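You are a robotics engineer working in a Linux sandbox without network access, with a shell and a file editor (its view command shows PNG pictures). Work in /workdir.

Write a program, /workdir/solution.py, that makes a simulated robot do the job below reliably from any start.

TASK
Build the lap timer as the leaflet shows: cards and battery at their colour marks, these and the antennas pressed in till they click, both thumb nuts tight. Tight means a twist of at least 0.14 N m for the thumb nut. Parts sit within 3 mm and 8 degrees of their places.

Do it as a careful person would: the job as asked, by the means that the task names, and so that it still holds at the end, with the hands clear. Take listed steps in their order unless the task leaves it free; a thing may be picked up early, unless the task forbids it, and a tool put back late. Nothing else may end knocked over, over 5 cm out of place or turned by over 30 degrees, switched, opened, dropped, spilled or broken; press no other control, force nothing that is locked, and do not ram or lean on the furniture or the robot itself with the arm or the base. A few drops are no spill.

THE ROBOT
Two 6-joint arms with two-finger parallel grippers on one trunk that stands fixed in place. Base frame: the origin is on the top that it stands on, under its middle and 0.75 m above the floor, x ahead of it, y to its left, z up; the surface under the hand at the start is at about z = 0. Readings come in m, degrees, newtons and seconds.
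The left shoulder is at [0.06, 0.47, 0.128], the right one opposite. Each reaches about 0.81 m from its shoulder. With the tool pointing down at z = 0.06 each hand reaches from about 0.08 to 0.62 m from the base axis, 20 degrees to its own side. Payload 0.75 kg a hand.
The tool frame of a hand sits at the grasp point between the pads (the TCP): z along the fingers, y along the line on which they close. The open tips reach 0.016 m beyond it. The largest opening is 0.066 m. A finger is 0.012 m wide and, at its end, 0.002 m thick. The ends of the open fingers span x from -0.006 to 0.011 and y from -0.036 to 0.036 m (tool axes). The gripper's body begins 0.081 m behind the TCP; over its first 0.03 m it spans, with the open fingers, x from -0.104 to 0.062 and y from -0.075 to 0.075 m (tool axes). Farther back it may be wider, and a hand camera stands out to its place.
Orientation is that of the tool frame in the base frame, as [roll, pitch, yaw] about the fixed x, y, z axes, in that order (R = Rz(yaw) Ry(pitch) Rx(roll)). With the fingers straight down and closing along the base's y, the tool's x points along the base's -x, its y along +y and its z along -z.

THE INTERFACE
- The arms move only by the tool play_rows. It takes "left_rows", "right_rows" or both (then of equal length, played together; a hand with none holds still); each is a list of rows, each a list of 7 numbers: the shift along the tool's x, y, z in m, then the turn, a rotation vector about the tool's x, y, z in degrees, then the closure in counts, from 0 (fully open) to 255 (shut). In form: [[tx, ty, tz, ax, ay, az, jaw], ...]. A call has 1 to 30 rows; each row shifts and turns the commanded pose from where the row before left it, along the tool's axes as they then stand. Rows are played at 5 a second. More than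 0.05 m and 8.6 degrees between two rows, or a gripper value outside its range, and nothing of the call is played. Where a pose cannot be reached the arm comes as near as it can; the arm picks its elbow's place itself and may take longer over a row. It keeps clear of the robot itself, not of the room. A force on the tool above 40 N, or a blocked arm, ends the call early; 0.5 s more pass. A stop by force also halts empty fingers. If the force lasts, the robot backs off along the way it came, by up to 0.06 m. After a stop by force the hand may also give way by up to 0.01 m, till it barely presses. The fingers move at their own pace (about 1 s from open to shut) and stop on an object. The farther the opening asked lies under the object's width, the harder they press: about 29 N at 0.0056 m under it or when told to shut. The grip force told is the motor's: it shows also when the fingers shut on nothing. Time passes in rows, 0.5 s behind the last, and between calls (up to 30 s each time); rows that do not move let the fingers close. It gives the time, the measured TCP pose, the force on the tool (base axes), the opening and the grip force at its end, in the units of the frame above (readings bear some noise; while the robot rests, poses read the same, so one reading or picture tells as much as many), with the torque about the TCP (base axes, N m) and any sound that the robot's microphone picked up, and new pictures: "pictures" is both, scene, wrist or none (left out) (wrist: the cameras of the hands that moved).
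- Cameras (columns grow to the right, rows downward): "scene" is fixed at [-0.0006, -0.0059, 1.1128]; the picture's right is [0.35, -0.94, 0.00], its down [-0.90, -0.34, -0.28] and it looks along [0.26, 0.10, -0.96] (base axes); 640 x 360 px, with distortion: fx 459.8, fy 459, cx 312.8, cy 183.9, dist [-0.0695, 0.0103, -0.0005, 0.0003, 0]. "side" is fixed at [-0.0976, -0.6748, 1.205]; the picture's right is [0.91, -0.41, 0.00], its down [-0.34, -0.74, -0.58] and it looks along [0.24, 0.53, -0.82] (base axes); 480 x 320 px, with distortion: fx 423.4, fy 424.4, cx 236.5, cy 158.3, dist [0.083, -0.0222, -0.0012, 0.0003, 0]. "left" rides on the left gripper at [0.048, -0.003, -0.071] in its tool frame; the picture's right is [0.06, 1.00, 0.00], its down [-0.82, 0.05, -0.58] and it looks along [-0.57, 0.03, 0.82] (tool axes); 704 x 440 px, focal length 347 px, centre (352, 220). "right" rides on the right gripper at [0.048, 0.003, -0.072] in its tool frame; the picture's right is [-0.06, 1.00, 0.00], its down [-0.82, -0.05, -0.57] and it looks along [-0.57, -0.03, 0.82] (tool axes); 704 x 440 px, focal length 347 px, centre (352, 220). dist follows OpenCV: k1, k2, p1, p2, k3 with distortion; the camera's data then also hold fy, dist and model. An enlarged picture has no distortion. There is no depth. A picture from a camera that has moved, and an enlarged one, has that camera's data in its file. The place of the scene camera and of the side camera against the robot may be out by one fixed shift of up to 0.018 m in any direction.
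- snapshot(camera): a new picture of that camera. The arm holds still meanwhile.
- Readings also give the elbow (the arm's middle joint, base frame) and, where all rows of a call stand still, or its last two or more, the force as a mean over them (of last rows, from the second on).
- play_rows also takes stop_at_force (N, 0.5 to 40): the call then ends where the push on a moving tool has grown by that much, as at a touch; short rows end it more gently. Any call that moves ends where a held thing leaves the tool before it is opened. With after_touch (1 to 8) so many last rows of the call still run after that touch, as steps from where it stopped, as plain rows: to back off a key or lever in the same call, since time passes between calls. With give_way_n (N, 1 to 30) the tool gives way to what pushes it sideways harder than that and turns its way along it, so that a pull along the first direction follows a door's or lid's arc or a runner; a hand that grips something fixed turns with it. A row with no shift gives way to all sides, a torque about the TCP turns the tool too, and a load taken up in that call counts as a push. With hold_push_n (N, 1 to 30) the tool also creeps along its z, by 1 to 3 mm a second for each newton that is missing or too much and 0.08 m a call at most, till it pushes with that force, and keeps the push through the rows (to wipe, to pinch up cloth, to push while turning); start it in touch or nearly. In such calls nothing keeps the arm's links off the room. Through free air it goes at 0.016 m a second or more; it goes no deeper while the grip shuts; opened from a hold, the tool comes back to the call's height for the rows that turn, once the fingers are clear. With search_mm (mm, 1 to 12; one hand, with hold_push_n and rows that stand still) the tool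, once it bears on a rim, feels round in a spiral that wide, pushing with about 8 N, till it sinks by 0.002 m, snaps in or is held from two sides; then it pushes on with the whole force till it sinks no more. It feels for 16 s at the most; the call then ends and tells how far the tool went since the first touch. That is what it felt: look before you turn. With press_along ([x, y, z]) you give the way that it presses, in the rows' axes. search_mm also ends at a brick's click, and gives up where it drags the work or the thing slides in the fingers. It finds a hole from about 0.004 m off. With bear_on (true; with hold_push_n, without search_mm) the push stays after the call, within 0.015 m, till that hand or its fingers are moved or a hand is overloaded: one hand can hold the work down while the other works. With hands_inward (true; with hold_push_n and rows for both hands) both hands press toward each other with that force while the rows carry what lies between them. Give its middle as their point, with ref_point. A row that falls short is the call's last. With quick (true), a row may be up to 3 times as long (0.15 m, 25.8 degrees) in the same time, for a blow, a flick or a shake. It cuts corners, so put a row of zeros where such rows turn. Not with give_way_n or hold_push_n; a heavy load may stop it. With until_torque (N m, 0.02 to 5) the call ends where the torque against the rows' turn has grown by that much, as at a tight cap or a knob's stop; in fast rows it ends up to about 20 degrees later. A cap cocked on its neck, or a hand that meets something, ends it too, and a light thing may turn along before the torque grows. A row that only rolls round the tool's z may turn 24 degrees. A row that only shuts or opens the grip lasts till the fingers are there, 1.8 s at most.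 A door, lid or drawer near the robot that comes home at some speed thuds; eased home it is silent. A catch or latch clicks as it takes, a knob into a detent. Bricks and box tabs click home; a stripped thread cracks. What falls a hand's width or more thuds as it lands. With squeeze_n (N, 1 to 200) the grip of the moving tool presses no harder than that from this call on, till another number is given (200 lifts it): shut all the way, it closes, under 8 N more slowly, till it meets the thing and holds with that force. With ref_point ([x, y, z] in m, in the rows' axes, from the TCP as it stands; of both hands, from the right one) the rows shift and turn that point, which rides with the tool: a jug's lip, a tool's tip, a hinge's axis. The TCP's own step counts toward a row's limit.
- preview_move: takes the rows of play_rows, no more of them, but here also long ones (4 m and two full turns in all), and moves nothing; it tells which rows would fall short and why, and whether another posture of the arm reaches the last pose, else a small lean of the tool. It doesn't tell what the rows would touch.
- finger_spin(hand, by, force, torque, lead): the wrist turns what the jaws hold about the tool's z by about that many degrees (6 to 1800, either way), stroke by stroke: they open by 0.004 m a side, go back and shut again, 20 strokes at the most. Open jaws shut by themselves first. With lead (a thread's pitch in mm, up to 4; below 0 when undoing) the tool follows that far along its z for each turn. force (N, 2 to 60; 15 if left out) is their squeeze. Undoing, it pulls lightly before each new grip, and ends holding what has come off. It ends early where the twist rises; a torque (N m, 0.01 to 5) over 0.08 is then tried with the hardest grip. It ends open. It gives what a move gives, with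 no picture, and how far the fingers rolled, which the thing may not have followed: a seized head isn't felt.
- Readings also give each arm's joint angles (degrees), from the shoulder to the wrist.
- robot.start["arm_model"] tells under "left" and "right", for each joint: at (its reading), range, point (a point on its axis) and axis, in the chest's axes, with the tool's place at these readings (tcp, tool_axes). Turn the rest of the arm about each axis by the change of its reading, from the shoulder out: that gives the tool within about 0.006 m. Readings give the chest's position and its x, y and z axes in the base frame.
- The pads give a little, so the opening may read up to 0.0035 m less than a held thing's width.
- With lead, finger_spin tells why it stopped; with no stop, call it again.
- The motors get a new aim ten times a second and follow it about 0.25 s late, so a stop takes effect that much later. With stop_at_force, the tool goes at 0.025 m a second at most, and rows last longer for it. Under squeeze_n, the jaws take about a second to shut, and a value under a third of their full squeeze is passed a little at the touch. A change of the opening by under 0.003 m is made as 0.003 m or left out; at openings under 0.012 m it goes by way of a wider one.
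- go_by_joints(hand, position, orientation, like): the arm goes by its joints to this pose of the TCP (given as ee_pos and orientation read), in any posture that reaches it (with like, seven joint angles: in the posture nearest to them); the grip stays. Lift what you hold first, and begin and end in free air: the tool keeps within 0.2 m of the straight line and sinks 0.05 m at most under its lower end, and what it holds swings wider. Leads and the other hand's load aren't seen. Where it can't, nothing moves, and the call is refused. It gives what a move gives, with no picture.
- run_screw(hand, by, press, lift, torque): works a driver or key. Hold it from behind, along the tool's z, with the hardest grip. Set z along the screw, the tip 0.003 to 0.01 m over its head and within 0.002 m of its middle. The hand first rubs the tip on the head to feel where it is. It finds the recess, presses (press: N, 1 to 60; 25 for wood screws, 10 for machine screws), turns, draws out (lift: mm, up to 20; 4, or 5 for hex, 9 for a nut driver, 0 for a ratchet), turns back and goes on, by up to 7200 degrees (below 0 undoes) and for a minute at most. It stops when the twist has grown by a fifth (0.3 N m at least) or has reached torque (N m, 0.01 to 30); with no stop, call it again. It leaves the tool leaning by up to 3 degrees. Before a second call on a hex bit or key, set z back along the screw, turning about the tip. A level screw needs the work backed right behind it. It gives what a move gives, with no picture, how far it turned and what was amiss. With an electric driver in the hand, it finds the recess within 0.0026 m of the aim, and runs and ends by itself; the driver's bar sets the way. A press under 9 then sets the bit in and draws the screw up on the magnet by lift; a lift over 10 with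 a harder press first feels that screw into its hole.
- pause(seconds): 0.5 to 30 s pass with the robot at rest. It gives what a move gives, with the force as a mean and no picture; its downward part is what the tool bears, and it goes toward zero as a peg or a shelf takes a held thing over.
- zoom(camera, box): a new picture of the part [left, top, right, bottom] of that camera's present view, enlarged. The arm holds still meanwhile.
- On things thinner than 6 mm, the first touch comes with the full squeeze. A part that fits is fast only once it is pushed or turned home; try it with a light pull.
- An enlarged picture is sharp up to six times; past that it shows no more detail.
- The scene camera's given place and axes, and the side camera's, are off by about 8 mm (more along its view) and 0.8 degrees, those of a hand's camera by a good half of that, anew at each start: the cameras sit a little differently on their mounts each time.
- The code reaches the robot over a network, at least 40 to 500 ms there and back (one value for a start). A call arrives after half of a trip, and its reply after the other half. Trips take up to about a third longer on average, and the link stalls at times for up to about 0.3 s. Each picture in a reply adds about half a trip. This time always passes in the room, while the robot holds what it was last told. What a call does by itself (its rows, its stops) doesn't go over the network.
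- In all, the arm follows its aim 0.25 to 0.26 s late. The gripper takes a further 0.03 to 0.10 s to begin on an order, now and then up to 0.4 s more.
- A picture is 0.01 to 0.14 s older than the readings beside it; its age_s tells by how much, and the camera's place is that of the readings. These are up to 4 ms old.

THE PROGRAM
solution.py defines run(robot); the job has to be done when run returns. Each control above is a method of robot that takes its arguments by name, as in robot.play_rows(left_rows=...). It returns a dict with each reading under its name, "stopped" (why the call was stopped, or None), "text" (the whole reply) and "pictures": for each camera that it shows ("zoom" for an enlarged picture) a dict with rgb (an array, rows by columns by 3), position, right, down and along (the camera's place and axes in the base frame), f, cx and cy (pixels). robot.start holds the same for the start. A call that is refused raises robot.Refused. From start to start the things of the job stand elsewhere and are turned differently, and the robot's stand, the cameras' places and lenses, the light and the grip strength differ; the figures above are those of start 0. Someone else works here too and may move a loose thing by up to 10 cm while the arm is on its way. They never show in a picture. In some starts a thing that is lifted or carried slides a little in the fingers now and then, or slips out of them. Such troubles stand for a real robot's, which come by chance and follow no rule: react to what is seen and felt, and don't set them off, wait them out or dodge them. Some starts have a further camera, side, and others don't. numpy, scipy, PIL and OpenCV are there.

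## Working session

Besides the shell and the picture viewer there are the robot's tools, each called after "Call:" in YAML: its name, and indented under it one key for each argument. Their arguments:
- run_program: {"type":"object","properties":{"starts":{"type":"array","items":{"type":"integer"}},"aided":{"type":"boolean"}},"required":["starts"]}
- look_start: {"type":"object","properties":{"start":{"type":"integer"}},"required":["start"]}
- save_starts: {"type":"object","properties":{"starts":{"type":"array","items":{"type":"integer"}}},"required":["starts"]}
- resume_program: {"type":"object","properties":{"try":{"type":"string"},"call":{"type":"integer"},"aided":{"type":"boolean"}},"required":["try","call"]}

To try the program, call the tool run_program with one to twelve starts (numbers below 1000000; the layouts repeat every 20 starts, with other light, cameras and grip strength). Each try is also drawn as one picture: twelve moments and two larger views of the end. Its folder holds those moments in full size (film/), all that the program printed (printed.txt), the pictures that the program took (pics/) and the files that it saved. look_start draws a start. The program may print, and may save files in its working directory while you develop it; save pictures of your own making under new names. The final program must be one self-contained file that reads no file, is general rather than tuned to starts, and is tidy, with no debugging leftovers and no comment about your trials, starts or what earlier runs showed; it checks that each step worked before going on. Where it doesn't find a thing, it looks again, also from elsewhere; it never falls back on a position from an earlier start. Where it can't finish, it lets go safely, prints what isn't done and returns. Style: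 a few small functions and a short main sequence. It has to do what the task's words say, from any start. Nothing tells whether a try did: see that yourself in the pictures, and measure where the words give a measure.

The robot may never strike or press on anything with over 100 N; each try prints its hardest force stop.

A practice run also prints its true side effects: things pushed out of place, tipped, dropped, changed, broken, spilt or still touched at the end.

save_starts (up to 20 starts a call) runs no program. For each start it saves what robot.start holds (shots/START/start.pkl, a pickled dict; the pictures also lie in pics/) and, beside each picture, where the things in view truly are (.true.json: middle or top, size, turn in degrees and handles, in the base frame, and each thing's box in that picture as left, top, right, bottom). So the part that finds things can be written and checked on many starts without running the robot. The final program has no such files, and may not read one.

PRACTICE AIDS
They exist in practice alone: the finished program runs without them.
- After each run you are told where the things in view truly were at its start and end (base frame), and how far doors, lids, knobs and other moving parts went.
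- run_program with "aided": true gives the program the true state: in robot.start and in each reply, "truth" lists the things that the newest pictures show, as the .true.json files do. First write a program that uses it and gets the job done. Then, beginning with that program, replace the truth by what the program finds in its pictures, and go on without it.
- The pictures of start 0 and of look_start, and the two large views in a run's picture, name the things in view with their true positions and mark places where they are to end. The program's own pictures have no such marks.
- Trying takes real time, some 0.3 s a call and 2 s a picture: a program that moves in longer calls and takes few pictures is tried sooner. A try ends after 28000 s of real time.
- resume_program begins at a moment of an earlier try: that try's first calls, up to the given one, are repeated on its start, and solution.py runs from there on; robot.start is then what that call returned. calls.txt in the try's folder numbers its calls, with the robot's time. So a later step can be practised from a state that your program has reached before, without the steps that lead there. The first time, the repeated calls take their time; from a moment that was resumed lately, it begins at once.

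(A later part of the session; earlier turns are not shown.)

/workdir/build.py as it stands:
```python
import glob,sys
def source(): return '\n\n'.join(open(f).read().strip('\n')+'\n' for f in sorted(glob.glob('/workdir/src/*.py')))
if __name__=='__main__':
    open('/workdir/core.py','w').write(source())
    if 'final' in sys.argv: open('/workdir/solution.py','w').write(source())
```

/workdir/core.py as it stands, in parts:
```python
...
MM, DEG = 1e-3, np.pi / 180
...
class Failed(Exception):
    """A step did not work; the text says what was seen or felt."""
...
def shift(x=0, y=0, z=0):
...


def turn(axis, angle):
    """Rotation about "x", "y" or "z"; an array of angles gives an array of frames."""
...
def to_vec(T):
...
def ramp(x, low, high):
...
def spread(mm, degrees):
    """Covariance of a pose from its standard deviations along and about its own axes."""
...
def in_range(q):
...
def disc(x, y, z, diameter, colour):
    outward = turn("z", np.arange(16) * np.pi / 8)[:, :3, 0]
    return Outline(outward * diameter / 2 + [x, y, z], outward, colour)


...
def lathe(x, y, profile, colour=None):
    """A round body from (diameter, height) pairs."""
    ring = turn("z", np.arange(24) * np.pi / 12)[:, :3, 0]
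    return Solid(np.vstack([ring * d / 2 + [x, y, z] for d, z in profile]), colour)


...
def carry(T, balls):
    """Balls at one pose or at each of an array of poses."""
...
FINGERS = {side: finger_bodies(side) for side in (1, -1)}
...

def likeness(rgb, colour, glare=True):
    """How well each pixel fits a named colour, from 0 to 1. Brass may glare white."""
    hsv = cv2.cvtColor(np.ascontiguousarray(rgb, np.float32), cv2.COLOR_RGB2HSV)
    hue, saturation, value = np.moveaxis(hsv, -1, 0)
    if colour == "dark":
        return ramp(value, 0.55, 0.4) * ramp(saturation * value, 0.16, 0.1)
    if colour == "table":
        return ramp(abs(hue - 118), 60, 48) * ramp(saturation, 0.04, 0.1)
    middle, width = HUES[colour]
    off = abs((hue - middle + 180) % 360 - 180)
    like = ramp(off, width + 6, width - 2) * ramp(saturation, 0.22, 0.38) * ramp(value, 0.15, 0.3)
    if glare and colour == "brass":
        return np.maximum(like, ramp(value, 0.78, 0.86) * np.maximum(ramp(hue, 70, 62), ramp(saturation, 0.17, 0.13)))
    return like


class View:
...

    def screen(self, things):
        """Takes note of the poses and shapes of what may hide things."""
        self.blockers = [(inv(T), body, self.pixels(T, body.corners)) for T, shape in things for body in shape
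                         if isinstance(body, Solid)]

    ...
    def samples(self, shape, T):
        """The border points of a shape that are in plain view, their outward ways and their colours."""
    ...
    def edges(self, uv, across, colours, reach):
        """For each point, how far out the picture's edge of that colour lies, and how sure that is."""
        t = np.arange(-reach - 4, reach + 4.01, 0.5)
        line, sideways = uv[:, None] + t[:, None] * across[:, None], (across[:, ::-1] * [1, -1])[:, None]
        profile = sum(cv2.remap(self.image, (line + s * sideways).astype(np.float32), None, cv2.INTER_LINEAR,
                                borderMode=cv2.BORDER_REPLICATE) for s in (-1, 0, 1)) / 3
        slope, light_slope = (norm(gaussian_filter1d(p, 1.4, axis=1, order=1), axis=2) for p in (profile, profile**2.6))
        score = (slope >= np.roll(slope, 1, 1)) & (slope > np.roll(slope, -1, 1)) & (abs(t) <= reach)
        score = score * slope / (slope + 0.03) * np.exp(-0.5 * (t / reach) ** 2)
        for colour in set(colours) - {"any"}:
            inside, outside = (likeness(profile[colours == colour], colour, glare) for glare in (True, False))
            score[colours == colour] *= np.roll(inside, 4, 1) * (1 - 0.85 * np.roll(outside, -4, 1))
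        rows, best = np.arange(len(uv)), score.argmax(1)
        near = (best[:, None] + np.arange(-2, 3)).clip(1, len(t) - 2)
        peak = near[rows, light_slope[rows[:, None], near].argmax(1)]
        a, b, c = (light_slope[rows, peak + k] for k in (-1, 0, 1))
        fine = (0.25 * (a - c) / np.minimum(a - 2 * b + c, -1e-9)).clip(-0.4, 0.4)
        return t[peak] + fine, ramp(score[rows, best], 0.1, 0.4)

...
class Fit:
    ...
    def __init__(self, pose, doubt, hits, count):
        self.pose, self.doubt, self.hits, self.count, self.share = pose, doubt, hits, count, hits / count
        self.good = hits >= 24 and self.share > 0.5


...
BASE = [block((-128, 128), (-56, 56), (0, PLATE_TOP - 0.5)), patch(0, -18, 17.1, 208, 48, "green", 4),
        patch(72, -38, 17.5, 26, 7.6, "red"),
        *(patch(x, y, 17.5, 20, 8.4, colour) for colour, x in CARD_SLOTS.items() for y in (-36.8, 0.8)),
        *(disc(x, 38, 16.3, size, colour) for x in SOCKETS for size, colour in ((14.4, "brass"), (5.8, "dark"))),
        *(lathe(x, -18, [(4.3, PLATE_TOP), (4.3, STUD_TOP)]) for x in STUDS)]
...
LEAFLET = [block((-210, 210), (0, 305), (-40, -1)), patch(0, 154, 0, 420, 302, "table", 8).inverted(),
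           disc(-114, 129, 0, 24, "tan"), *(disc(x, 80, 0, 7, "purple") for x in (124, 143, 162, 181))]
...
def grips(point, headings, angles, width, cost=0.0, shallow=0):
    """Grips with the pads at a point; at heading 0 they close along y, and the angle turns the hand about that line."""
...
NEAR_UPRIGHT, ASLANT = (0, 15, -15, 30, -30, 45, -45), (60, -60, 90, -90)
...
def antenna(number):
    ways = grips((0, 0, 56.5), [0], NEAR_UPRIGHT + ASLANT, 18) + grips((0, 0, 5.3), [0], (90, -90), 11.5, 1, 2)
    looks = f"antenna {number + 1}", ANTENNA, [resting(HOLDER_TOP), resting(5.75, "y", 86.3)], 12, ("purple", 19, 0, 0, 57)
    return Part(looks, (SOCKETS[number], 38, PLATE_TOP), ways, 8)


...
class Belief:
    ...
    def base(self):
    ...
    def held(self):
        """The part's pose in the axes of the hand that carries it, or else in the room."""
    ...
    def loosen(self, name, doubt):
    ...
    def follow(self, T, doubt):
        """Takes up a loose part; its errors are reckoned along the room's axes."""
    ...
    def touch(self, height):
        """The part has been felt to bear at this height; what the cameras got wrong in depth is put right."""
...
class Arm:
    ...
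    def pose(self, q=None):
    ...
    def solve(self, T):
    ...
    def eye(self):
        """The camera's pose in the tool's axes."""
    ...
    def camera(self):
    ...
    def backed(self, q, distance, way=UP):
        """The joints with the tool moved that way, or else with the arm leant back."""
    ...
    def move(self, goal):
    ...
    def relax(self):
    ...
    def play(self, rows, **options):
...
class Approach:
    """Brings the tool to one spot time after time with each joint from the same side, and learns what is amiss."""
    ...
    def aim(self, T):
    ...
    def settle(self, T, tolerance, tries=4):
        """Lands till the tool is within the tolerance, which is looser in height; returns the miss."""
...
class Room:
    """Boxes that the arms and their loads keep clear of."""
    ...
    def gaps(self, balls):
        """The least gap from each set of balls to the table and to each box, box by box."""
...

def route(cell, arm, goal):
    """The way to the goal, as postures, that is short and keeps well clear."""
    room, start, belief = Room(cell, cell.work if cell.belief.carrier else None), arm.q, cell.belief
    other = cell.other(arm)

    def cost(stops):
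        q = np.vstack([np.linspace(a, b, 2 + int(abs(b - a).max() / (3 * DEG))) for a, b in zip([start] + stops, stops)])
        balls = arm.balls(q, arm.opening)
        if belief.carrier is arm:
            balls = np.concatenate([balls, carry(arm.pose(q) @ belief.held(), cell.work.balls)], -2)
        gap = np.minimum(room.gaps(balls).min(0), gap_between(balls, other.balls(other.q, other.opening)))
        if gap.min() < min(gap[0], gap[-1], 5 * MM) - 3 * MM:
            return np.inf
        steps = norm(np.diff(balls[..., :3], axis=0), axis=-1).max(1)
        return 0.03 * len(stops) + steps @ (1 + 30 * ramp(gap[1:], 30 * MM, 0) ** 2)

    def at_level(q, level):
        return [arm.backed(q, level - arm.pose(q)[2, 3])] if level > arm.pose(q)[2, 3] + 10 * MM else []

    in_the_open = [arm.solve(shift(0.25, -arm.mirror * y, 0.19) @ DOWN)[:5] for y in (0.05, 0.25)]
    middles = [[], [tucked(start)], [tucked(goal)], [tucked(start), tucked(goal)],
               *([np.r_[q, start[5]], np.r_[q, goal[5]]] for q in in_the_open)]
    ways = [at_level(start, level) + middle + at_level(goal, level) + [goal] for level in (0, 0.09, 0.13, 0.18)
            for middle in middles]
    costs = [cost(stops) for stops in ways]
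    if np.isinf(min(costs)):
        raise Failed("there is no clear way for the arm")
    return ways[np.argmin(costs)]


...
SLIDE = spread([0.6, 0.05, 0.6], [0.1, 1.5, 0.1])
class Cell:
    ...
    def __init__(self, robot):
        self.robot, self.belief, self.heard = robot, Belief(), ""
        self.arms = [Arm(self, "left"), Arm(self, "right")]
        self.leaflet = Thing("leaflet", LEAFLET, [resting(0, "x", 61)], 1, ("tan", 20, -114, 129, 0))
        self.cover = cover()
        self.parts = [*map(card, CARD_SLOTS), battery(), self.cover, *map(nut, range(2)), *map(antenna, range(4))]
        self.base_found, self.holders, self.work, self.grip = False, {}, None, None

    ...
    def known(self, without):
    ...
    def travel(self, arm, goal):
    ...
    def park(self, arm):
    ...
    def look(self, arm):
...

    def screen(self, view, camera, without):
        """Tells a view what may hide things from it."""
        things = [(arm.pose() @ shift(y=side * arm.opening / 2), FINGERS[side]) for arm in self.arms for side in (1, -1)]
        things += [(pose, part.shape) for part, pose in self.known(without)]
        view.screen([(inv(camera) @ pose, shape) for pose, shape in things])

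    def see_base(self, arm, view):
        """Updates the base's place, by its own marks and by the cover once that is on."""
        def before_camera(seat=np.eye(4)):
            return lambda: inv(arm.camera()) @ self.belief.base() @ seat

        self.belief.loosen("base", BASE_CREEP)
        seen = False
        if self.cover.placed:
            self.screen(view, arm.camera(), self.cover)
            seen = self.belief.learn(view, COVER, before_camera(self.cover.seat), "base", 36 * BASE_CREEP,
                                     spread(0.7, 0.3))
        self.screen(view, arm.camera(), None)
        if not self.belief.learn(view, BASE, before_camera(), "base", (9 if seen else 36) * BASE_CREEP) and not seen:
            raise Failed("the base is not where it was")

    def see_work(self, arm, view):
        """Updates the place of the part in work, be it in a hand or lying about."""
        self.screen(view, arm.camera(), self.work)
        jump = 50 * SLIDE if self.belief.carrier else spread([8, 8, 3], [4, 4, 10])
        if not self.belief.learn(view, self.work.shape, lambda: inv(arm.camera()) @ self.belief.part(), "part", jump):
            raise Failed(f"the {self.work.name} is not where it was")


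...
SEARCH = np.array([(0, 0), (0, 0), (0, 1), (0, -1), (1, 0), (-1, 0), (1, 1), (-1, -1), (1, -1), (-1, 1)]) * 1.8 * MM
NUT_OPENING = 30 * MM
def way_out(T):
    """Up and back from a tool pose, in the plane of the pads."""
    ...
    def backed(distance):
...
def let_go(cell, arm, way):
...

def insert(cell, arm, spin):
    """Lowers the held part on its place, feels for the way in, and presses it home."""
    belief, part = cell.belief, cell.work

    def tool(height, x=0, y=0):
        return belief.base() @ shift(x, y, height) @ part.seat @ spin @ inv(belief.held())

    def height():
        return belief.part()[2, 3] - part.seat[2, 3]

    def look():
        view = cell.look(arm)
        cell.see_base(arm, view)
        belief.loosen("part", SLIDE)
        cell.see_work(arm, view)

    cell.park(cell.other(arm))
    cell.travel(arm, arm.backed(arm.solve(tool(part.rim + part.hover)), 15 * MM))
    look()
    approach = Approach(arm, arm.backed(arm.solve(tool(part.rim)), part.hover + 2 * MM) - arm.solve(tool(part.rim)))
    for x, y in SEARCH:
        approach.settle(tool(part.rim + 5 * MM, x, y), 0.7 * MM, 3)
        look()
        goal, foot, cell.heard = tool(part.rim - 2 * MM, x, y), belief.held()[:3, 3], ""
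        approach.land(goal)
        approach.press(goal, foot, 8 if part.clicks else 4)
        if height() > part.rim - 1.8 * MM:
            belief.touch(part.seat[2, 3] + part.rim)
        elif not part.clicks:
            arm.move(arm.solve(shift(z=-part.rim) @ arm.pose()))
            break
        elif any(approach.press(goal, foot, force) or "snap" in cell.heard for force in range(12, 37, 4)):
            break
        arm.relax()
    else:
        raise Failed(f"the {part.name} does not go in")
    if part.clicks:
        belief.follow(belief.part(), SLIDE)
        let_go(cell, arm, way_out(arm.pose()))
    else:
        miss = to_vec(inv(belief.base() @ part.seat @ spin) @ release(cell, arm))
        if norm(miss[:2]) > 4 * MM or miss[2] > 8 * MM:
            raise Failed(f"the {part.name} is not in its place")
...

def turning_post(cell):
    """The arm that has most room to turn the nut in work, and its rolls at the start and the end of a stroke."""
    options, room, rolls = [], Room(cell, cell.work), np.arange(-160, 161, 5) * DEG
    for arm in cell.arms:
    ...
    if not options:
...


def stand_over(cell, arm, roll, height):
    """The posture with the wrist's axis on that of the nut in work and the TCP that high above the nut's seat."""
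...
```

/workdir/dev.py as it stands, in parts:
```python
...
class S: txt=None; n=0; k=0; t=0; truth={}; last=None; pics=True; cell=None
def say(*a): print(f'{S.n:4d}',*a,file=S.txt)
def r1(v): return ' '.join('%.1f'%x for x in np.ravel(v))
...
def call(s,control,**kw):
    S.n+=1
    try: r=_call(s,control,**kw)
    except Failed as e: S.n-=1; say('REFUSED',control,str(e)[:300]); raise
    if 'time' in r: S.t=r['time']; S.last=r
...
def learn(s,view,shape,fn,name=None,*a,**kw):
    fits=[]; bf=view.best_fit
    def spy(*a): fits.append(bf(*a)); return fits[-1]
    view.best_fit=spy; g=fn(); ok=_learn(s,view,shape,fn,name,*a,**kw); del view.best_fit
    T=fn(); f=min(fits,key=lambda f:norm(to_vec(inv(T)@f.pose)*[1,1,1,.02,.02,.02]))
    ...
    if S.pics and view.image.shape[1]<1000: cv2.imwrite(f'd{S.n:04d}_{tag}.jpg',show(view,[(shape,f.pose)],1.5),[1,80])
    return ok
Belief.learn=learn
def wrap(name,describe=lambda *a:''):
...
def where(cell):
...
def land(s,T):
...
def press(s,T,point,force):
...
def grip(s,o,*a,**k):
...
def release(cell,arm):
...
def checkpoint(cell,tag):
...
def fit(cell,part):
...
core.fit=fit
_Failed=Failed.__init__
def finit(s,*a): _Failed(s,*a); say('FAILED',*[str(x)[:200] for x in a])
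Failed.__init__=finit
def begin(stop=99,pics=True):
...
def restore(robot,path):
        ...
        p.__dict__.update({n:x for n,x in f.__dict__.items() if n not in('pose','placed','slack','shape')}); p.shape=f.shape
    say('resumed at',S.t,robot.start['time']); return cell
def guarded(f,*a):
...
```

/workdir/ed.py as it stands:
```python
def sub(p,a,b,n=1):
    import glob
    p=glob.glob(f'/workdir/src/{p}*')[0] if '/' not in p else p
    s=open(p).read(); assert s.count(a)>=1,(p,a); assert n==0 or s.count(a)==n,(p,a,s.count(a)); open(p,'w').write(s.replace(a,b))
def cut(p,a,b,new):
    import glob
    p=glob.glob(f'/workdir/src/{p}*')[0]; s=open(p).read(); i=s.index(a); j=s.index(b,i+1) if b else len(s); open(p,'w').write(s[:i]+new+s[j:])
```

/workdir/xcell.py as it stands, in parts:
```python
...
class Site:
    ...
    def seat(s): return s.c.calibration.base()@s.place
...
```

```bash
cd /workdir && a=runs/018_start0; b=runs/018_start3; python3 tile.py v/a.jpg 3 0.6 $a/d0253_part.jpg $a/d0262_part.jpg $a/d0293_part.jpg $a/d0308_cover.jpg $a/d0312_cover.jpg $a/d0322_base.jpg $b/d0270_cover.jpg $b/d0286_cover.jpg $b/d0301_base.jpg; grep -A45 'HAND_OVER' $a/log.txt | cut -c1-120 | head -32
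```

```text
 221 t289 HAND_OVER 
 224    see part 129/204  J0 -0.2 0.2 0.4 0.2 0.0 0.1 | res -0.0 0.0 0.0 0.1 -0.0 0.1
 228    see part 93/123   1.1 -1.1 -0.4 0.2 0.2 0.1 | res 0.0 -0.1 -0.4 0.2 0.2 0.1
 231    land -1.4 -0.4 0.5
 232    see part 123/135   0.1 -0.1 -0.8 0.2 0.2 0.1 | res 0.0 -0.2 -0.5 0.1 0.1 0.0
 235    land 1.1 0.4 1.3
 239    land -1.4 0.0 -0.2
 243    land 0.8 0.2 1.7
 244    shut 20.7
 249 t320 INSERT 
 253    see base 119/136   -0.4 -0.9 0.5 -0.1 0.1 -0.0 | res 0.1 0.0 0.3 -0.0 0.0 -0.0
 253    see part 92/168  J0 -0.0 -0.4 -0.4 -1.9 0.0 0.4 | res -0.0 -0.0 -0.1 -0.1 0.0 0.2
 257    land -0.9 0.2 -0.4
 261    land -0.3 -0.0 -0.4
 262    see base 89/105   -0.0 -0.2 0.4 -0.0 0.0 0.1 | res 0.1 0.0 0.2 -0.0 0.0 0.0
 262    see part 78/163 BAD J0 -0.0 -0.8 -0.8 -0.7 0.0 0.2 | res -0.0 -0.8 -0.8 -0.7 0.0 0.2
 262 FAILED the battery is not where it was
 262 t334 STAND_BACK 
 264 t336 SURVEY
 276    see base 424/578   0.3 0.8 -0.9 0.1 0.2 0.2 | res -0.0 0.2 -0.7 0.1 0.1 0.0
 276   base 346.1 17.2 -90.0 | le_(482,-4) ba(179,-469) co(461,391) th(125,-291) th(402,-192) an(336,-352) an(339,-304) 
 276 t341 INSERT 
 280    see base 122/139   -0.3 -0.0 0.1 -0.0 0.0 -0.2 | res 0.0 0.0 0.1 -0.0 0.0 -0.0
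 280    see part 98/167  J0 -0.0 -0.8 -0.6 -1.1 0.1 -0.2 | res -0.0 -0.1 -0.3 -0.0 0.1 -0.1
 284    land -0.9 0.8 -0.5
 288    land -0.0 -1.0 -0.1
 292    land -0.3 0.6 -0.2
 293    see base 92/106   0.1 -0.1 0.0 -0.0 0.0 -0.0 | res 0.0 0.0 0.0 -0.0 0.0 -0.0
 293    see part 81/157  J0 -0.0 -0.2 -0.5 0.1 -0.1 0.1 | res -0.0 -0.1 -0.3 0.0 -0.1 0.0
 297    land -0.3 -0.5 1.2
 298    press 8 0.6 -1.3 4.6 tilt 0.0 F -0.8 -0.6 11.7
 299   ! play_rows  snap
```

View /workdir/v/a.jpg

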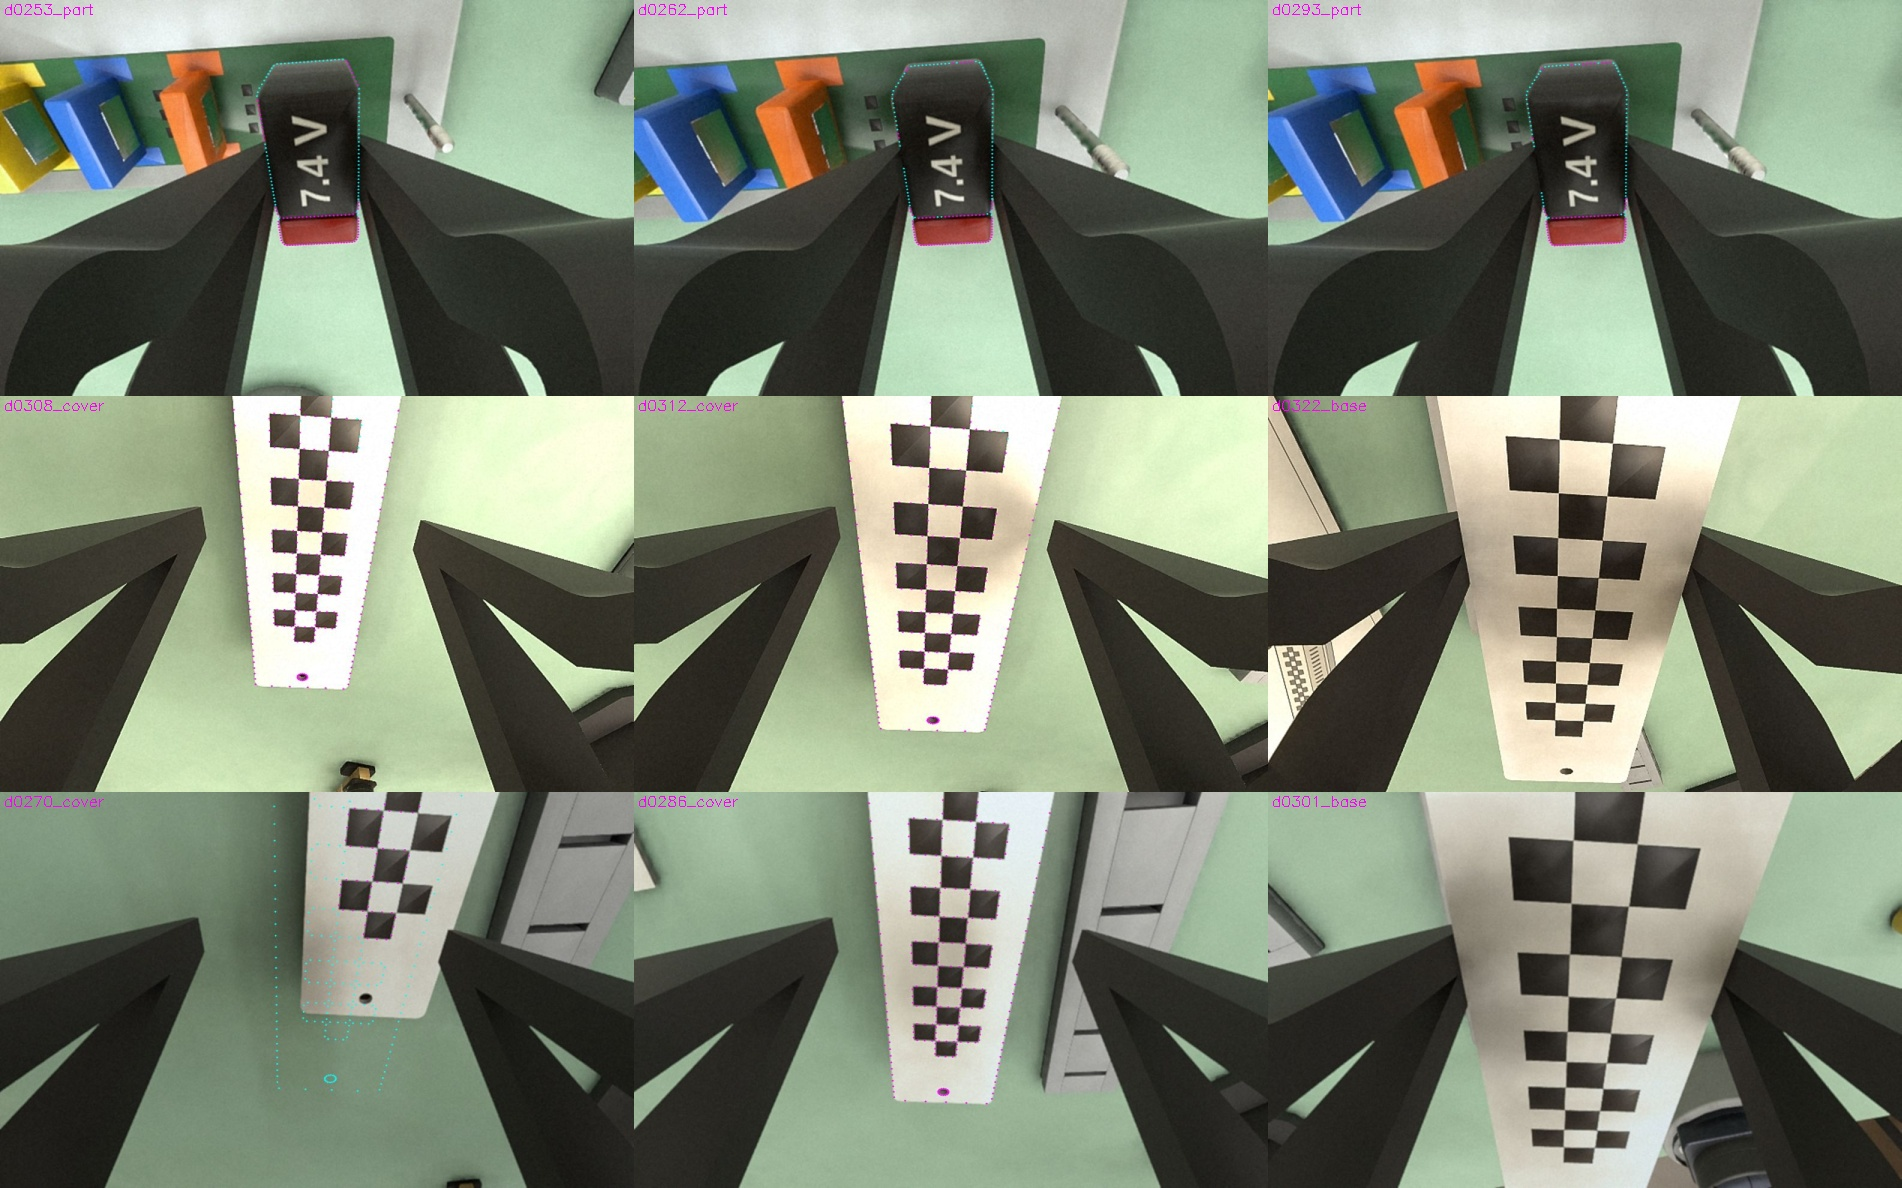

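```bash
cd /workdir && df -h . | tail -1; du -sh runs/018_start0; ls runs/018_start0/pics | sed -n '40,46p'; grep -c . runs/018_start0/calls.txt; python3 - <<'E'
import cv2,glob,numpy as np
f=sorted(glob.glob('runs/018_start0/pics/*right.png')); print(f[-4:])
im=cv2.imread(f[-2])[:,:,::-1].astype(np.float32)/255
print(im[100,380:410:2].round(2))
E
```

```text
/dev/vda        252G  2.4G   79G   3% /
57M	runs/018_start0
039_right.png
042_right.json
042_right.png
047_right.json
047_right.png
050_right.json
050_right.png
402
['runs/018_start0/pics/286_right.png', 'runs/018_start0/pics/295_right.png', 'runs/018_start0/pics/314_right.png', 'runs/018_start0/pics/327_right.png']
[[0.2  0.2  0.17]
 [0.21 0.2  0.18]
 [0.21 0.21 0.18]
 [0.2  0.2  0.16]
 [0.19 0.19 0.16]
 [0.2  0.2  0.17]
 [0.19 0.19 0.15]
 [0.2  0.21 0.17]
 [0.25 0.26 0.22]
 [0.29 0.35 0.29]
 [0.24 0.36 0.25]
 [0.23 0.38 0.25]
 [0.25 0.39 0.25]
 [0.23 0.39 0.25]
 [0.23 0.38 0.24]]
```

```bash
cd /workdir && python3 - <<'E'
from ed import *
sub('3','''def likeness(rgb, colour, glare=True):
    """How well each pixel fits a named colour, from 0 to 1. Brass may glare white."""''','''def likeness(rgb, colour, lenient=True):
    """How well each pixel fits a named colour, from 0 to 1. Leniently, brass may glare and black have a cast."""''')
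sub('3','ramp(saturation * value, 0.16, 0.1)','ramp(saturation * value - 0.05 * lenient, 0.11, 0.05)')
sub('3','if glare and colour','if lenient and colour')
sub('3','''(likeness(profile[colours == colour], colour, glare) for glare in (True, False))
            score[colours == colour] *= np.roll(inside, 4, 1) * (1 - 0.85 * np.roll(outside, -4, 1))''','''(likeness(profile[colours == colour], colour, lenient) for lenient in (True, False))
            outside = np.minimum(np.roll(outside, -4, 1), np.roll(outside, -7, 1))
            score[colours == colour] *= np.roll(inside, 4, 1) * (1 - 0.85 * outside)''')
sub('3','self.good = hits >= 24 and self.share > 0.5','self.good = hits >= 24 and self.share > 0.42')
cut('7','    def screen(self','    def see_base(','''    def screen(self, view, camera, without):
        """Tells a view what may hide things from it."""
        things = [(arm.pose() @ shift(y=side * arm.opening / 2), FINGERS[side]) for arm in self.arms for side in (1, -1)]
        things += [(pose, part.shape) for part, pose in self.known(without)]
        view.screen([(inv(camera) @ pose, shape) for pose, shape in things])

''')
sub('9','''    def look():
        view = cell.look(arm)
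        cell.see_base(arm, view)
''','''    def look():
        view = cell.look(arm)
        if part is not cell.cover:
            cell.see_base(arm, view)
''')
sub('9','''    cell.travel(arm, arm.backed(arm.solve(tool(part.rim + part.hover)), 15 * MM))
''','''    if part is cell.cover:
        peep_past(cell, arm, tool(part.rim + part.hover + 15 * MM))
    cell.travel(arm, arm.backed(arm.solve(tool(part.rim + part.hover)), 15 * MM))
''')
sub('9','''def insert(''','''def peep_past(cell, arm, tool):
    """Looks at the base from beside a tool pose in which the held part would hide it."""
    def showing(q):
        return len(view.samples(BASE, inv(arm.pose(q) @ arm.eye()) @ cell.belief.base())[0])

    view = cell.look(arm)
    cell.screen(view, arm.camera(), None)
    steps = itertools.product((-0.04, 0, 0.04), (-0.09, -0.07, -0.05, 0.05, 0.07, 0.09))
    q = arm.solve(np.array([cell.belief.base() @ shift(*step) @ inv(cell.belief.base()) @ tool for step in steps]))
    q = q[in_range(q)]
    q = q[Room(cell, cell.work).gaps(load_balls(cell, arm, q)).min(0) > 12 * MM]
    if not len(q):
        raise Failed("there is no view of the base")
    cell.travel(arm, max(q, key=showing))
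    cell.see_base(arm, cell.look(arm))


def insert(''')
sub('6','''        balls = arm.balls(q, arm.opening)
        if belief.carrier is arm:
            balls = np.concatenate([balls, carry(arm.pose(q) @ belief.held(), cell.work.balls)], -2)
''','''        balls = load_balls(cell, arm, q)
''')
sub('6','''def route(''','''def load_balls(cell, arm, q):
    """Balls for an arm and for what it carries."""
    balls = arm.balls(q, arm.opening)
    if cell.belief.carrier is not arm:
        return balls
    return np.concatenate([balls, carry(arm.pose(q) @ cell.belief.held(), cell.work.balls)], -2)


def route(''')
sub('6','''    room, start, belief = Room(cell, cell.work if cell.belief.carrier else None), arm.q, cell.belief
    other = cell.other(arm)
''','''    room, start, other = Room(cell, cell.work if cell.belief.carrier else None), arm.q, cell.other(arm)
''')
sub('/workdir/dev.py','''    def spy(*a): fits.append(bf(*a)); return fits[-1]
''','''    args=[]
    def spy(*a): args.append(a); fits.append(bf(*a)); return fits[-1]
''')
sub('/workdir/dev.py','''    return ok
''','''    if view.image.shape[1]<1000 and (f.share<.62 or f is not fits[0]): pickle.dump((np.uint8(view.image*255+.5),view.focal,view.centre,view.blockers,args),open(f'f{S.n:04d}_{tag}.pk','wb'))
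    return ok
''')
E
sed -i 's/_Failed=Failed.__init__/_Failed=Failed.__init__ #/' dev.py
python3 - <<'E'
from ed import *
sub('/workdir/dev.py',"say('FAILED',*[str(x)[:200] for x in a])","'found no way' in str(a) or say('FAILED',*[str(x)[:200] for x in a])")
sub('/workdir/dev.py',"say('REFUSED',control,str(e)[:300])","say('note refused' if 'found no way' in str(e) else 'REFUSED '+control+str(e)[:300])")
sub('/workdir/dev.py',"    say('resumed at'","    cell.leaflet.shape=LEAFLET\n    say('resumed at'")
E
python3 build.py; grep CHECK runs/018_start*/log.txt | tail -8
cat > solution.py <<'E'
import sys; sys.path.insert(0,'/workdir')
import dev,core
def t(cell):
    dev.checkpoint(cell,'n%d'%cell.parts.index(cell.work)); cell.work.slack=False
core.tighten=t
def go(robot):
    cell=dev.restore(robot,'018_start0/ck_5.pk')
    for part in cell.parts: core.fit(cell,part)
def run(robot):
    dev.begin(); dev.guarded(go,robot)
E
```

```text
runs/018_start0/log.txt: 205 t272 CHECKPOINT 4
runs/018_start0/log.txt: 302 t395 CHECKPOINT 5
runs/018_start3/log.txt:  62 t100 CHECKPOINT 0
runs/018_start3/log.txt:  98 t162 CHECKPOINT 1
runs/018_start3/log.txt: 129 t202 CHECKPOINT 2
runs/018_start3/log.txt: 166 t248 CHECKPOINT 3
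runs/018_start3/log.txt: 207 t298 CHECKPOINT 4
runs/018_start3/log.txt: 264 t370 CHECKPOINT 5
```

Call:
resume_program:
  try: "018_start0"
  call: 302
  aided: true

```text
start 0: the program ran to its end; ended at 640 s after 224 calls; force stops 0; side effects: lt mast2 is still touched; picture: runs/019_start0/film.png
truly, at the start (base frame, m): timer base middle [0.346, 0.02, 0.031], turned -90.0 degrees; timer cover middle [0.461, 0.395, 0.02], turned 115.0 degrees; receiver card middle [0.265, 0.308, 0.025], turned -159.0 degrees; receiver card middle [0.238, 0.379, 0.025], turned -159.0 degrees; receiver card middle [0.279, 0.273, 0.026], turned -159.0 degrees; receiver card middle [0.251, 0.344, 0.025], turned -159.0 degrees; timer battery middle [0.203, 0.129, 0.011], turned -56.0 degrees; thumb nut middle [0.401, -0.19, 0.007], turned 154.0 degrees; thumb nut middle [0.124, -0.289, 0.007], turned 78.0 degrees; antenna middle [0.342, -0.206, 0.043], turned 177.0 degrees; antenna middle [0.34, -0.253, 0.043], turned 177.0 degrees; antenna middle [0.337, -0.301, 0.043], turned 177.0 degrees; antenna middle [0.334, -0.349, 0.043], turned 177.0 degrees; antenna holder middle [0.338, -0.277, 0.007], turned -93.0 degrees; card holder middle [0.269, 0.306, 0.007], turned -69.0 degrees; leaflet middle [0.577, 0.006, 0.133], turned -86.0 degrees
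truly, at the end (base frame, m): timer base middle [0.346, 0.02, 0.031], turned -90.0 degrees; timer cover middle [0.328, 0.019, 0.035], turned 90.0 degrees; receiver card middle [0.327, 0.1, 0.031], turned -180.0 degrees; receiver card middle [0.327, 0.064, 0.029], turned -180.0 degrees; receiver card middle [0.327, 0.028, 0.03], turned -180.0 degrees; receiver card middle [0.327, -0.008, 0.029], turned -180.0 degrees; timer battery middle [0.326, -0.052, 0.03], turned -180.0 degrees; thumb nut middle [0.327, -0.092, 0.066], turned -113.0 degrees; thumb nut middle [0.326, 0.132, 0.066], turned 25.0 degrees; antenna middle [0.342, -0.206, 0.043], turned 176.0 degrees; antenna middle [0.339, -0.254, 0.043], turned 176.0 degrees; antenna middle [0.188, -0.468, 0.256], turned -56.0 degrees; antenna middle [0.383, 0.101, 0.045], turned -140.0 degrees; card holder middle [0.264, 0.306, 0.007], turned -68.0 degrees; cracked boom middle [0.268, 0.691, 0.024], turned -82.0 degrees; antenna holder middle [0.337, -0.278, 0.007], turned -94.0 degrees
antenna 2: the antenna 2 is not where it was
```

```bash
cd /workdir; python3 lg.py 019 | cut -c1-700; tail -32 runs/019_start0/log.txt | cut -c1-150; grep CHECK runs/019_start0/log.txt; tail -1 runs/019_start0/calls.txt
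```

```text
019_start0 
  302 cover left w58 tilt0 p4:1.0(-0.9,-0.4) released 0.7 0.2 -0.2 tilt 0.0 
  342 thumb nut 1 right w20 tilt30 BAD365base0/8 BAD378base0/8 p4:2.3(0.4,-0.8) released -0.4 -1.1 1.5 tilt 0.8 
  388 thumb nut 2 right w20 tilt0 BAD409base14/14 BAD418base17/17 p4:3.3(0.2,-0.7) released 1.1 -0.6 2.5 tilt 1.1 
  428 antenna 1 right w18 tilt30 p8:0.1(0.5,-0.1) p12:-0.2 [snap] p16:-1.1 
  473 antenna 2 right w18 tilt15 BAD494base17/19 BAD503base16/17 p8:6.9(-1.2,0.5) BAD522base14/15 BAD522part39/107 <522 FAILED the antenna 2 is not where it was> SURV KeyError: 'scene' END 526 t640 lands 31
 522    see cover 102/108   -0.0 0.3 0.2 -0.1 0.1 -0.1 | res -0.0 0.2 0.2 -0.0 0.1 -0.0
 522    see base 14/15 BAD  -0.2 -0.6 -0.2 0.0 0.0 0.2 | res -0.2 -0.6 -0.2 0.0 0.0 0.2
 522    see part 39/107 BAD J0 -1.7 -0.0 -0.2 -0.0 1.5 0.0 | res -1.7 -0.0 -0.2 -0.0 1.5 0.0
 522 FAILED the antenna 2 is not where it was
 522 t634 STAND_BACK 
 524 t636 SURVEY
Traceback (most recent call last):
  File "/workdir/dev.py", line 96, in guarded
    try: f(*a)
         ~^^^^
  File "solution.py", line 8, in go
    for part in cell.parts: core.fit(cell,part)
                            ~~~~~~~~^^^^^^^^^^^
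  File "/workdir/dev.py", line 81, in fit
    _fit(cell,part)
    ~~~~^^^^^^^^^^^
  File "/workdir/core.py", line 1381, in fit
    survey(cell)
    ~~~~~~^^^^^^
  File "/workdir/dev.py", line 45, in survey
    say(f't{S.t:.0f} SURVEY'); _survey(cell)
                               ~~~~~~~^^^^^^
  File "/workdir/core.py", line 1139, in survey
    view, cell.base_found = overview(cell), False
                            ~~~~~~~~^^^^^^
  File "/workdir/dev.py", line 50, in overview
    v=_over(cell); cv2.imwrite(f'd{S.n:04d}_over.jpg',(v.image[:,:,::-1]*255).astype(np.uint8),[1,80]); return v
  File "/workdir/core.py", line 1056, in overview
    height, width = cell.robot.start["pictures"]["scene"]["rgb"].shape[:2]
                    ~~~~~~~~~~~~~~~~~~~~~~~~~~~~^^^^^^^^^
KeyError: 'scene'
 526 t640 END
 302 t395 CHECKPOINT 5
 342 t440 CHECKPOINT 6
 388 t488 CHECKPOINT n6
 388 t488 CHECKPOINT 7
 428 t534 CHECKPOINT n7
 428 t534 CHECKPOINT 8
 473 t582 CHECKPOINT 9
526 640.3 s go_by_joints
```

```bash
cd /workdir && a=runs/019_start0; ls $a/*.jpg | xargs -n1 basename | tr '\n' ' '; sed -n '/TAKE antenna 2/,/FAILED/p' $a/log.txt | cut -c1-120; python3 tile.py v/a.jpg 3 0.6 $a/d0328_base.jpg $(ls $a/d036*_part.jpg | tail -1) $a/d0418_part.jpg $(ls $a/d04[56]*_part.jpg | tail -1) $a/d0503_part.jpg $a/d0522_part.jpg 2>&1 | tail -1
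```

```text
d0308_cover.jpg d0312_cover.jpg d0323_base.jpg d0327_cover.jpg d0332_cover.jpg d0342_cover.jpg d0348_part.jpg d0356_part.jpg d0365_base.jpg d0365_cover.jpg d0365_part.jpg d0378_base.jpg d0378_cover.jpg d0378_part.jpg d0388_part.jpg d0395_part.jpg d0399_part.jpg d0409_base.jpg d0409_cover.jpg d0409_part.jpg d0418_base.jpg d0418_cover.jpg d0418_part.jpg d0428_part.jpg d0431_part.jpg d0436_part.jpg d0451_base.jpg d0451_cover.jpg d0451_part.jpg d0464_base.jpg d0464_cover.jpg d0464_part.jpg d0477_part.jpg d0482_part.jpg d0494_base.jpg d0494_cover.jpg d0494_part.jpg d0503_base.jpg d0503_cover.jpg d0503_part.jpg d0522_base.jpg d0522_cover.jpg d0522_part.jpg  473 t582 TAKE antenna 2 right w18 tilt15 at 338.9 -303.8 14.0
 477    see part 47/51   2.8 -2.1 0.5 0.2 -0.1 -0.3 | res -0.0 0.0 0.5 0.1 -0.0 -0.0
 481    land -0.3 0.8 0.4
 482    see part 54/69   0.0 0.2 0.7 -0.0 -0.2 0.5 | res -0.1 0.0 0.7 -0.1 -0.1 0.0
 485    land -0.1 0.1 -0.2
 486    shut 16.5
 488 t597 INSERT 
 494    see cover 110/117   -0.1 1.0 0.2 -0.0 0.1 -0.1 | res -0.1 0.4 0.2 -0.0 0.1 -0.0
 494    see base 17/19 BAD  -0.1 -0.4 -0.3 0.0 -0.0 0.1 | res -0.1 -0.4 -0.3 0.0 -0.0 0.1
 494    see part 49/97  J0 -0.9 0.1 0.9 0.1 0.7 -0.0 | res -0.1 0.0 0.9 0.0 0.0 -0.0
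 498    land -0.4 1.2 1.7
 502    land -0.4 0.5 0.1
 503    see cover 104/113   0.2 0.3 0.2 -0.0 0.0 -0.1 | res 0.0 0.1 0.2 -0.0 0.0 -0.0
 503    see base 16/17 BAD  -0.0 -0.5 -0.3 0.0 0.0 0.2 | res -0.0 -0.5 -0.3 0.0 0.0 0.2
 503    see part 53/108  J0 -2.7 -0.0 0.3 0.1 2.9 0.0 | res -0.1 -0.0 0.2 0.1 0.2 0.0
 507    land -0.3 0.7 1.0
 508    press 8 -1.2 0.5 6.9 tilt 0.5 F 0.6 0.8 12.3
 513    land -0.7 0.0 -0.2
 517    land -1.1 0.3 -0.3
 521    land 0.5 -0.6 -4.5
 522    see cover 102/108   -0.0 0.3 0.2 -0.1 0.1 -0.1 | res -0.0 0.2 0.2 -0.0 0.1 -0.0
 522    see base 14/15 BAD  -0.2 -0.6 -0.2 0.0 0.0 0.2 | res -0.2 -0.6 -0.2 0.0 0.0 0.2
 522    see part 39/107 BAD J0 -1.7 -0.0 -0.2 -0.0 1.5 0.0 | res -1.7 -0.0 -0.2 -0.0 1.5 0.0
 522 FAILED the antenna 2 is not where it was
```

```bash
cd /workdir && a=runs/019_start0; python3 tile.py v/a.jpg 3 0.6 $a/d0323_base.jpg $a/d0378_part.jpg $a/d0418_part.jpg $a/d0464_part.jpg $a/d0503_part.jpg $a/d0522_part.jpg
```

```text
(no output)
```

View /workdir/v/a.jpg

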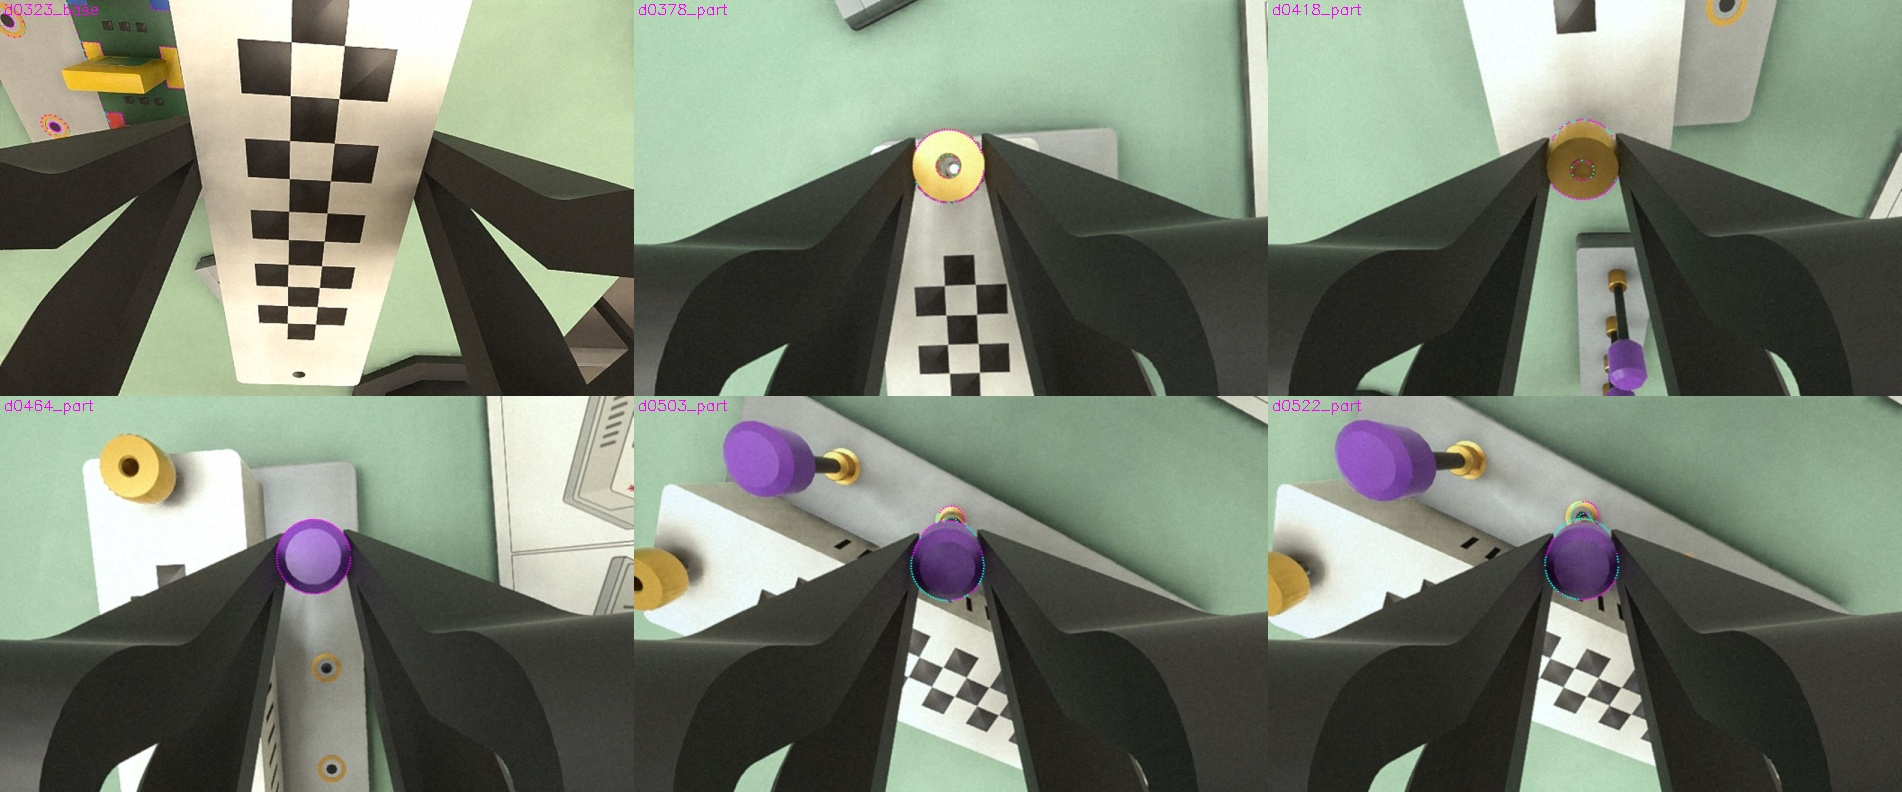

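```bash
cd /workdir && python3 - <<'E'
from ed import *
sub('3','self.good = hits >= 24 and self.share > 0.42','self.good = hits > 6 + 0.35 * count')
sub('2','turn("z", np.arange(16) * np.pi / 8)[:, :3, 0]','turn("z", np.arange(24) * np.pi / 12)[:, :3, 0]')
sub('4','''    ways = grips((0, 0, 56.5), [0], NEAR_UPRIGHT + ASLANT, 18) + grips((0, 0, 5.3), [0], (90, -90), 11.5, 1, 2)
''','''    foot_in_view, foot_hidden = (0, -15, -30, -45, *ASLANT), (15, 30, 45)
    ways = (grips((0, 0, 56.5), [0], foot_in_view, 18) + grips((0, 0, 56.5), [0], foot_hidden, 18, 2)
            + grips((0, 0, 5.3), [0], (90, -90), 11.5, 1, 2))
''')
sub('8','height, width = cell.robot.start["pictures"]["scene"]["rgb"].shape[:2]','height, width = cell.scene_size')
sub('7','''        self.arms = [Arm''','''        self.scene_size = robot.start["pictures"]["scene"]["rgb"].shape[:2]
        self.arms = [Arm''')
sub('/workdir/dev.py','cell.leaflet.shape=LEAFLET','cell.leaflet.shape=LEAFLET; cell.scene_size=(360,640)')
cut('9','def insert(','def turning_post','''def insert(cell, arm, spin):
    """Lowers the held part on its place, feels for the way in, and presses it home."""
    belief, part = cell.belief, cell.work

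    def tool(height, x=0, y=0):
        return belief.base() @ shift(x, y, height) @ part.seat @ spin @ inv(belief.held())

    def lookout():
        return arm.backed(arm.solve(tool(part.rim + part.hover)), 15 * MM)

    cell.park(cell.other(arm))
    if part is cell.cover:
        peep_past(cell, arm, arm.pose(lookout()))
    approach = Approach(arm, arm.backed(arm.solve(tool(part.rim)), part.hover + 2 * MM) - arm.solve(tool(part.rim)))
    for x, y in SEARCH:
        cell.travel(arm, lookout())
        cell.see_both(arm)
        approach.settle(tool(part.rim + 5 * MM, x, y), 0.7 * MM, 3)
        if went_in(cell, approach, tool(part.rim - 2 * MM, x, y)):
            break
        arm.relax()
        arm.move(arm.backed(arm.q, part.hover))
    else:
        raise Failed(f"the {part.name} does not go in")
    if part.clicks:
        belief.follow(belief.part(), SLIDE)
        let_go(cell, arm, way_out(arm.pose()))
    else:
        miss = to_vec(inv(belief.base() @ part.seat @ spin) @ release(cell, arm))
        if norm(miss[:2]) > 4 * MM or miss[2] > 8 * MM:
            raise Failed(f"the {part.name} is not in its place")
    part.placed = True


''')
sub('9','def insert(','''def went_in(cell, approach, goal):
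    """Bears down lightly; if the part sinks past the rim, it is lowered all the way or pressed till it clicks."""
    arm, part, foot, cell.heard = approach.arm, cell.work, cell.belief.held()[:3, 3], ""
    approach.land(goal)
    approach.press(goal, foot, 8 if part.clicks else 4)
    rim = part.seat[2, 3] + part.rim
    if "snap" in cell.heard:
        return True
    if cell.belief.part()[2, 3] > rim - 1.8 * MM:
        cell.belief.touch(rim)
        return False
    if part.clicks:
        return any(approach.press(goal, foot, force) or "snap" in cell.heard for force in range(12, 37, 4))
    arm.move(arm.solve(shift(z=-part.rim) @ arm.pose()))
    return True


def insert(''')
sub('7','    def see_work(','''    def see_both(self, arm):
        """Looks at the part in a hand and at the base under it, which only the cover hides altogether."""
        view = self.look(arm)
        self.belief.loosen("part", SLIDE)
        self.see_work(arm, view)
        if self.work is not self.cover:
            self.see_base(arm, view)

    def see_work(''')
E
python3 build.py
cat > solution.py <<'E'
import sys; sys.path.insert(0,'/workdir')
import dev,core
from dev import *
def go(robot):
    cell=dev.restore(robot,'019_start0/ck_n6.pk'); belief=cell.belief; nut=cell.work
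    arm,first,last=turning_post(cell); say(arm.name,first/DEG,last/DEG)
    def tr():
        return [(t['name'][-4:],t['centre'],t['yaw']) for t in S.last.get('truth',[]) if t['name'] in('timer base','thumb nut') and t['centre'][2]>.02]
    def st(tag,r):
        say(tag,'t',r['time'],'q6 %.1f'%(arm.q[5]/DEG),'pos',r1((arm.pose()-belief.part())[:3,3]/MM),'Tz',r[arm.name+'_torque'][2],'F',r[arm.name+'_contact_force'],'w',r[arm.name+'_gripper_width'],r[arm.name+'_grip_force'])
    def stand():
        arm.grip(NUT_OPENING); q=stand_over(cell,arm,first,21*MM); cell.travel(arm,arm.backed(q,30*MM))
        belief.follow(belief.part(),spread([3,3,2],.5)); cell.see_work(arm,cell.look(arm)); say('nut',where(cell),tr())
        q=stand_over(cell,arm,first,21*MM); ap=Approach(arm,arm.backed(q,15*MM)-q); ap.settle(arm.pose(q),.8*MM,3); arm.relax(); st('landed',S.last)
    stand(); home=arm.aim.copy(); n=int(abs(last-first)/DEG/20)
    for k in range(16):
        arm.grip(0,10); st('shut',S.last)
        r=arm.play([[0,0,0,0,0,20]]*n,until_torque=.08); st('turned',r); hit=r['stopped']
        arm.grip(NUT_OPENING); arm.go(home); 
        belief.loosen('part',spread([2,2,1],.1)); cell.see_work(arm,cell.look(arm)); say('nut',where(cell),tr())
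        if hit: break
    dev.checkpoint(cell,'snug')
    for lim in (.1,.15,.2,.25):
        arm.grip(0); st('shut',S.last)
        r=arm.play([[0,0,0,0,0,2]]*30,until_torque=lim); st('turned',r); r=arm.play([[0]*6]*3); st('held',r)
        arm.grip(NUT_OPENING); st('open',S.last); arm.go(home); cell.look(arm); say(tr())
def run(robot):
    dev.begin(); dev.guarded(go,robot)
E
```

```text
(no output)
```

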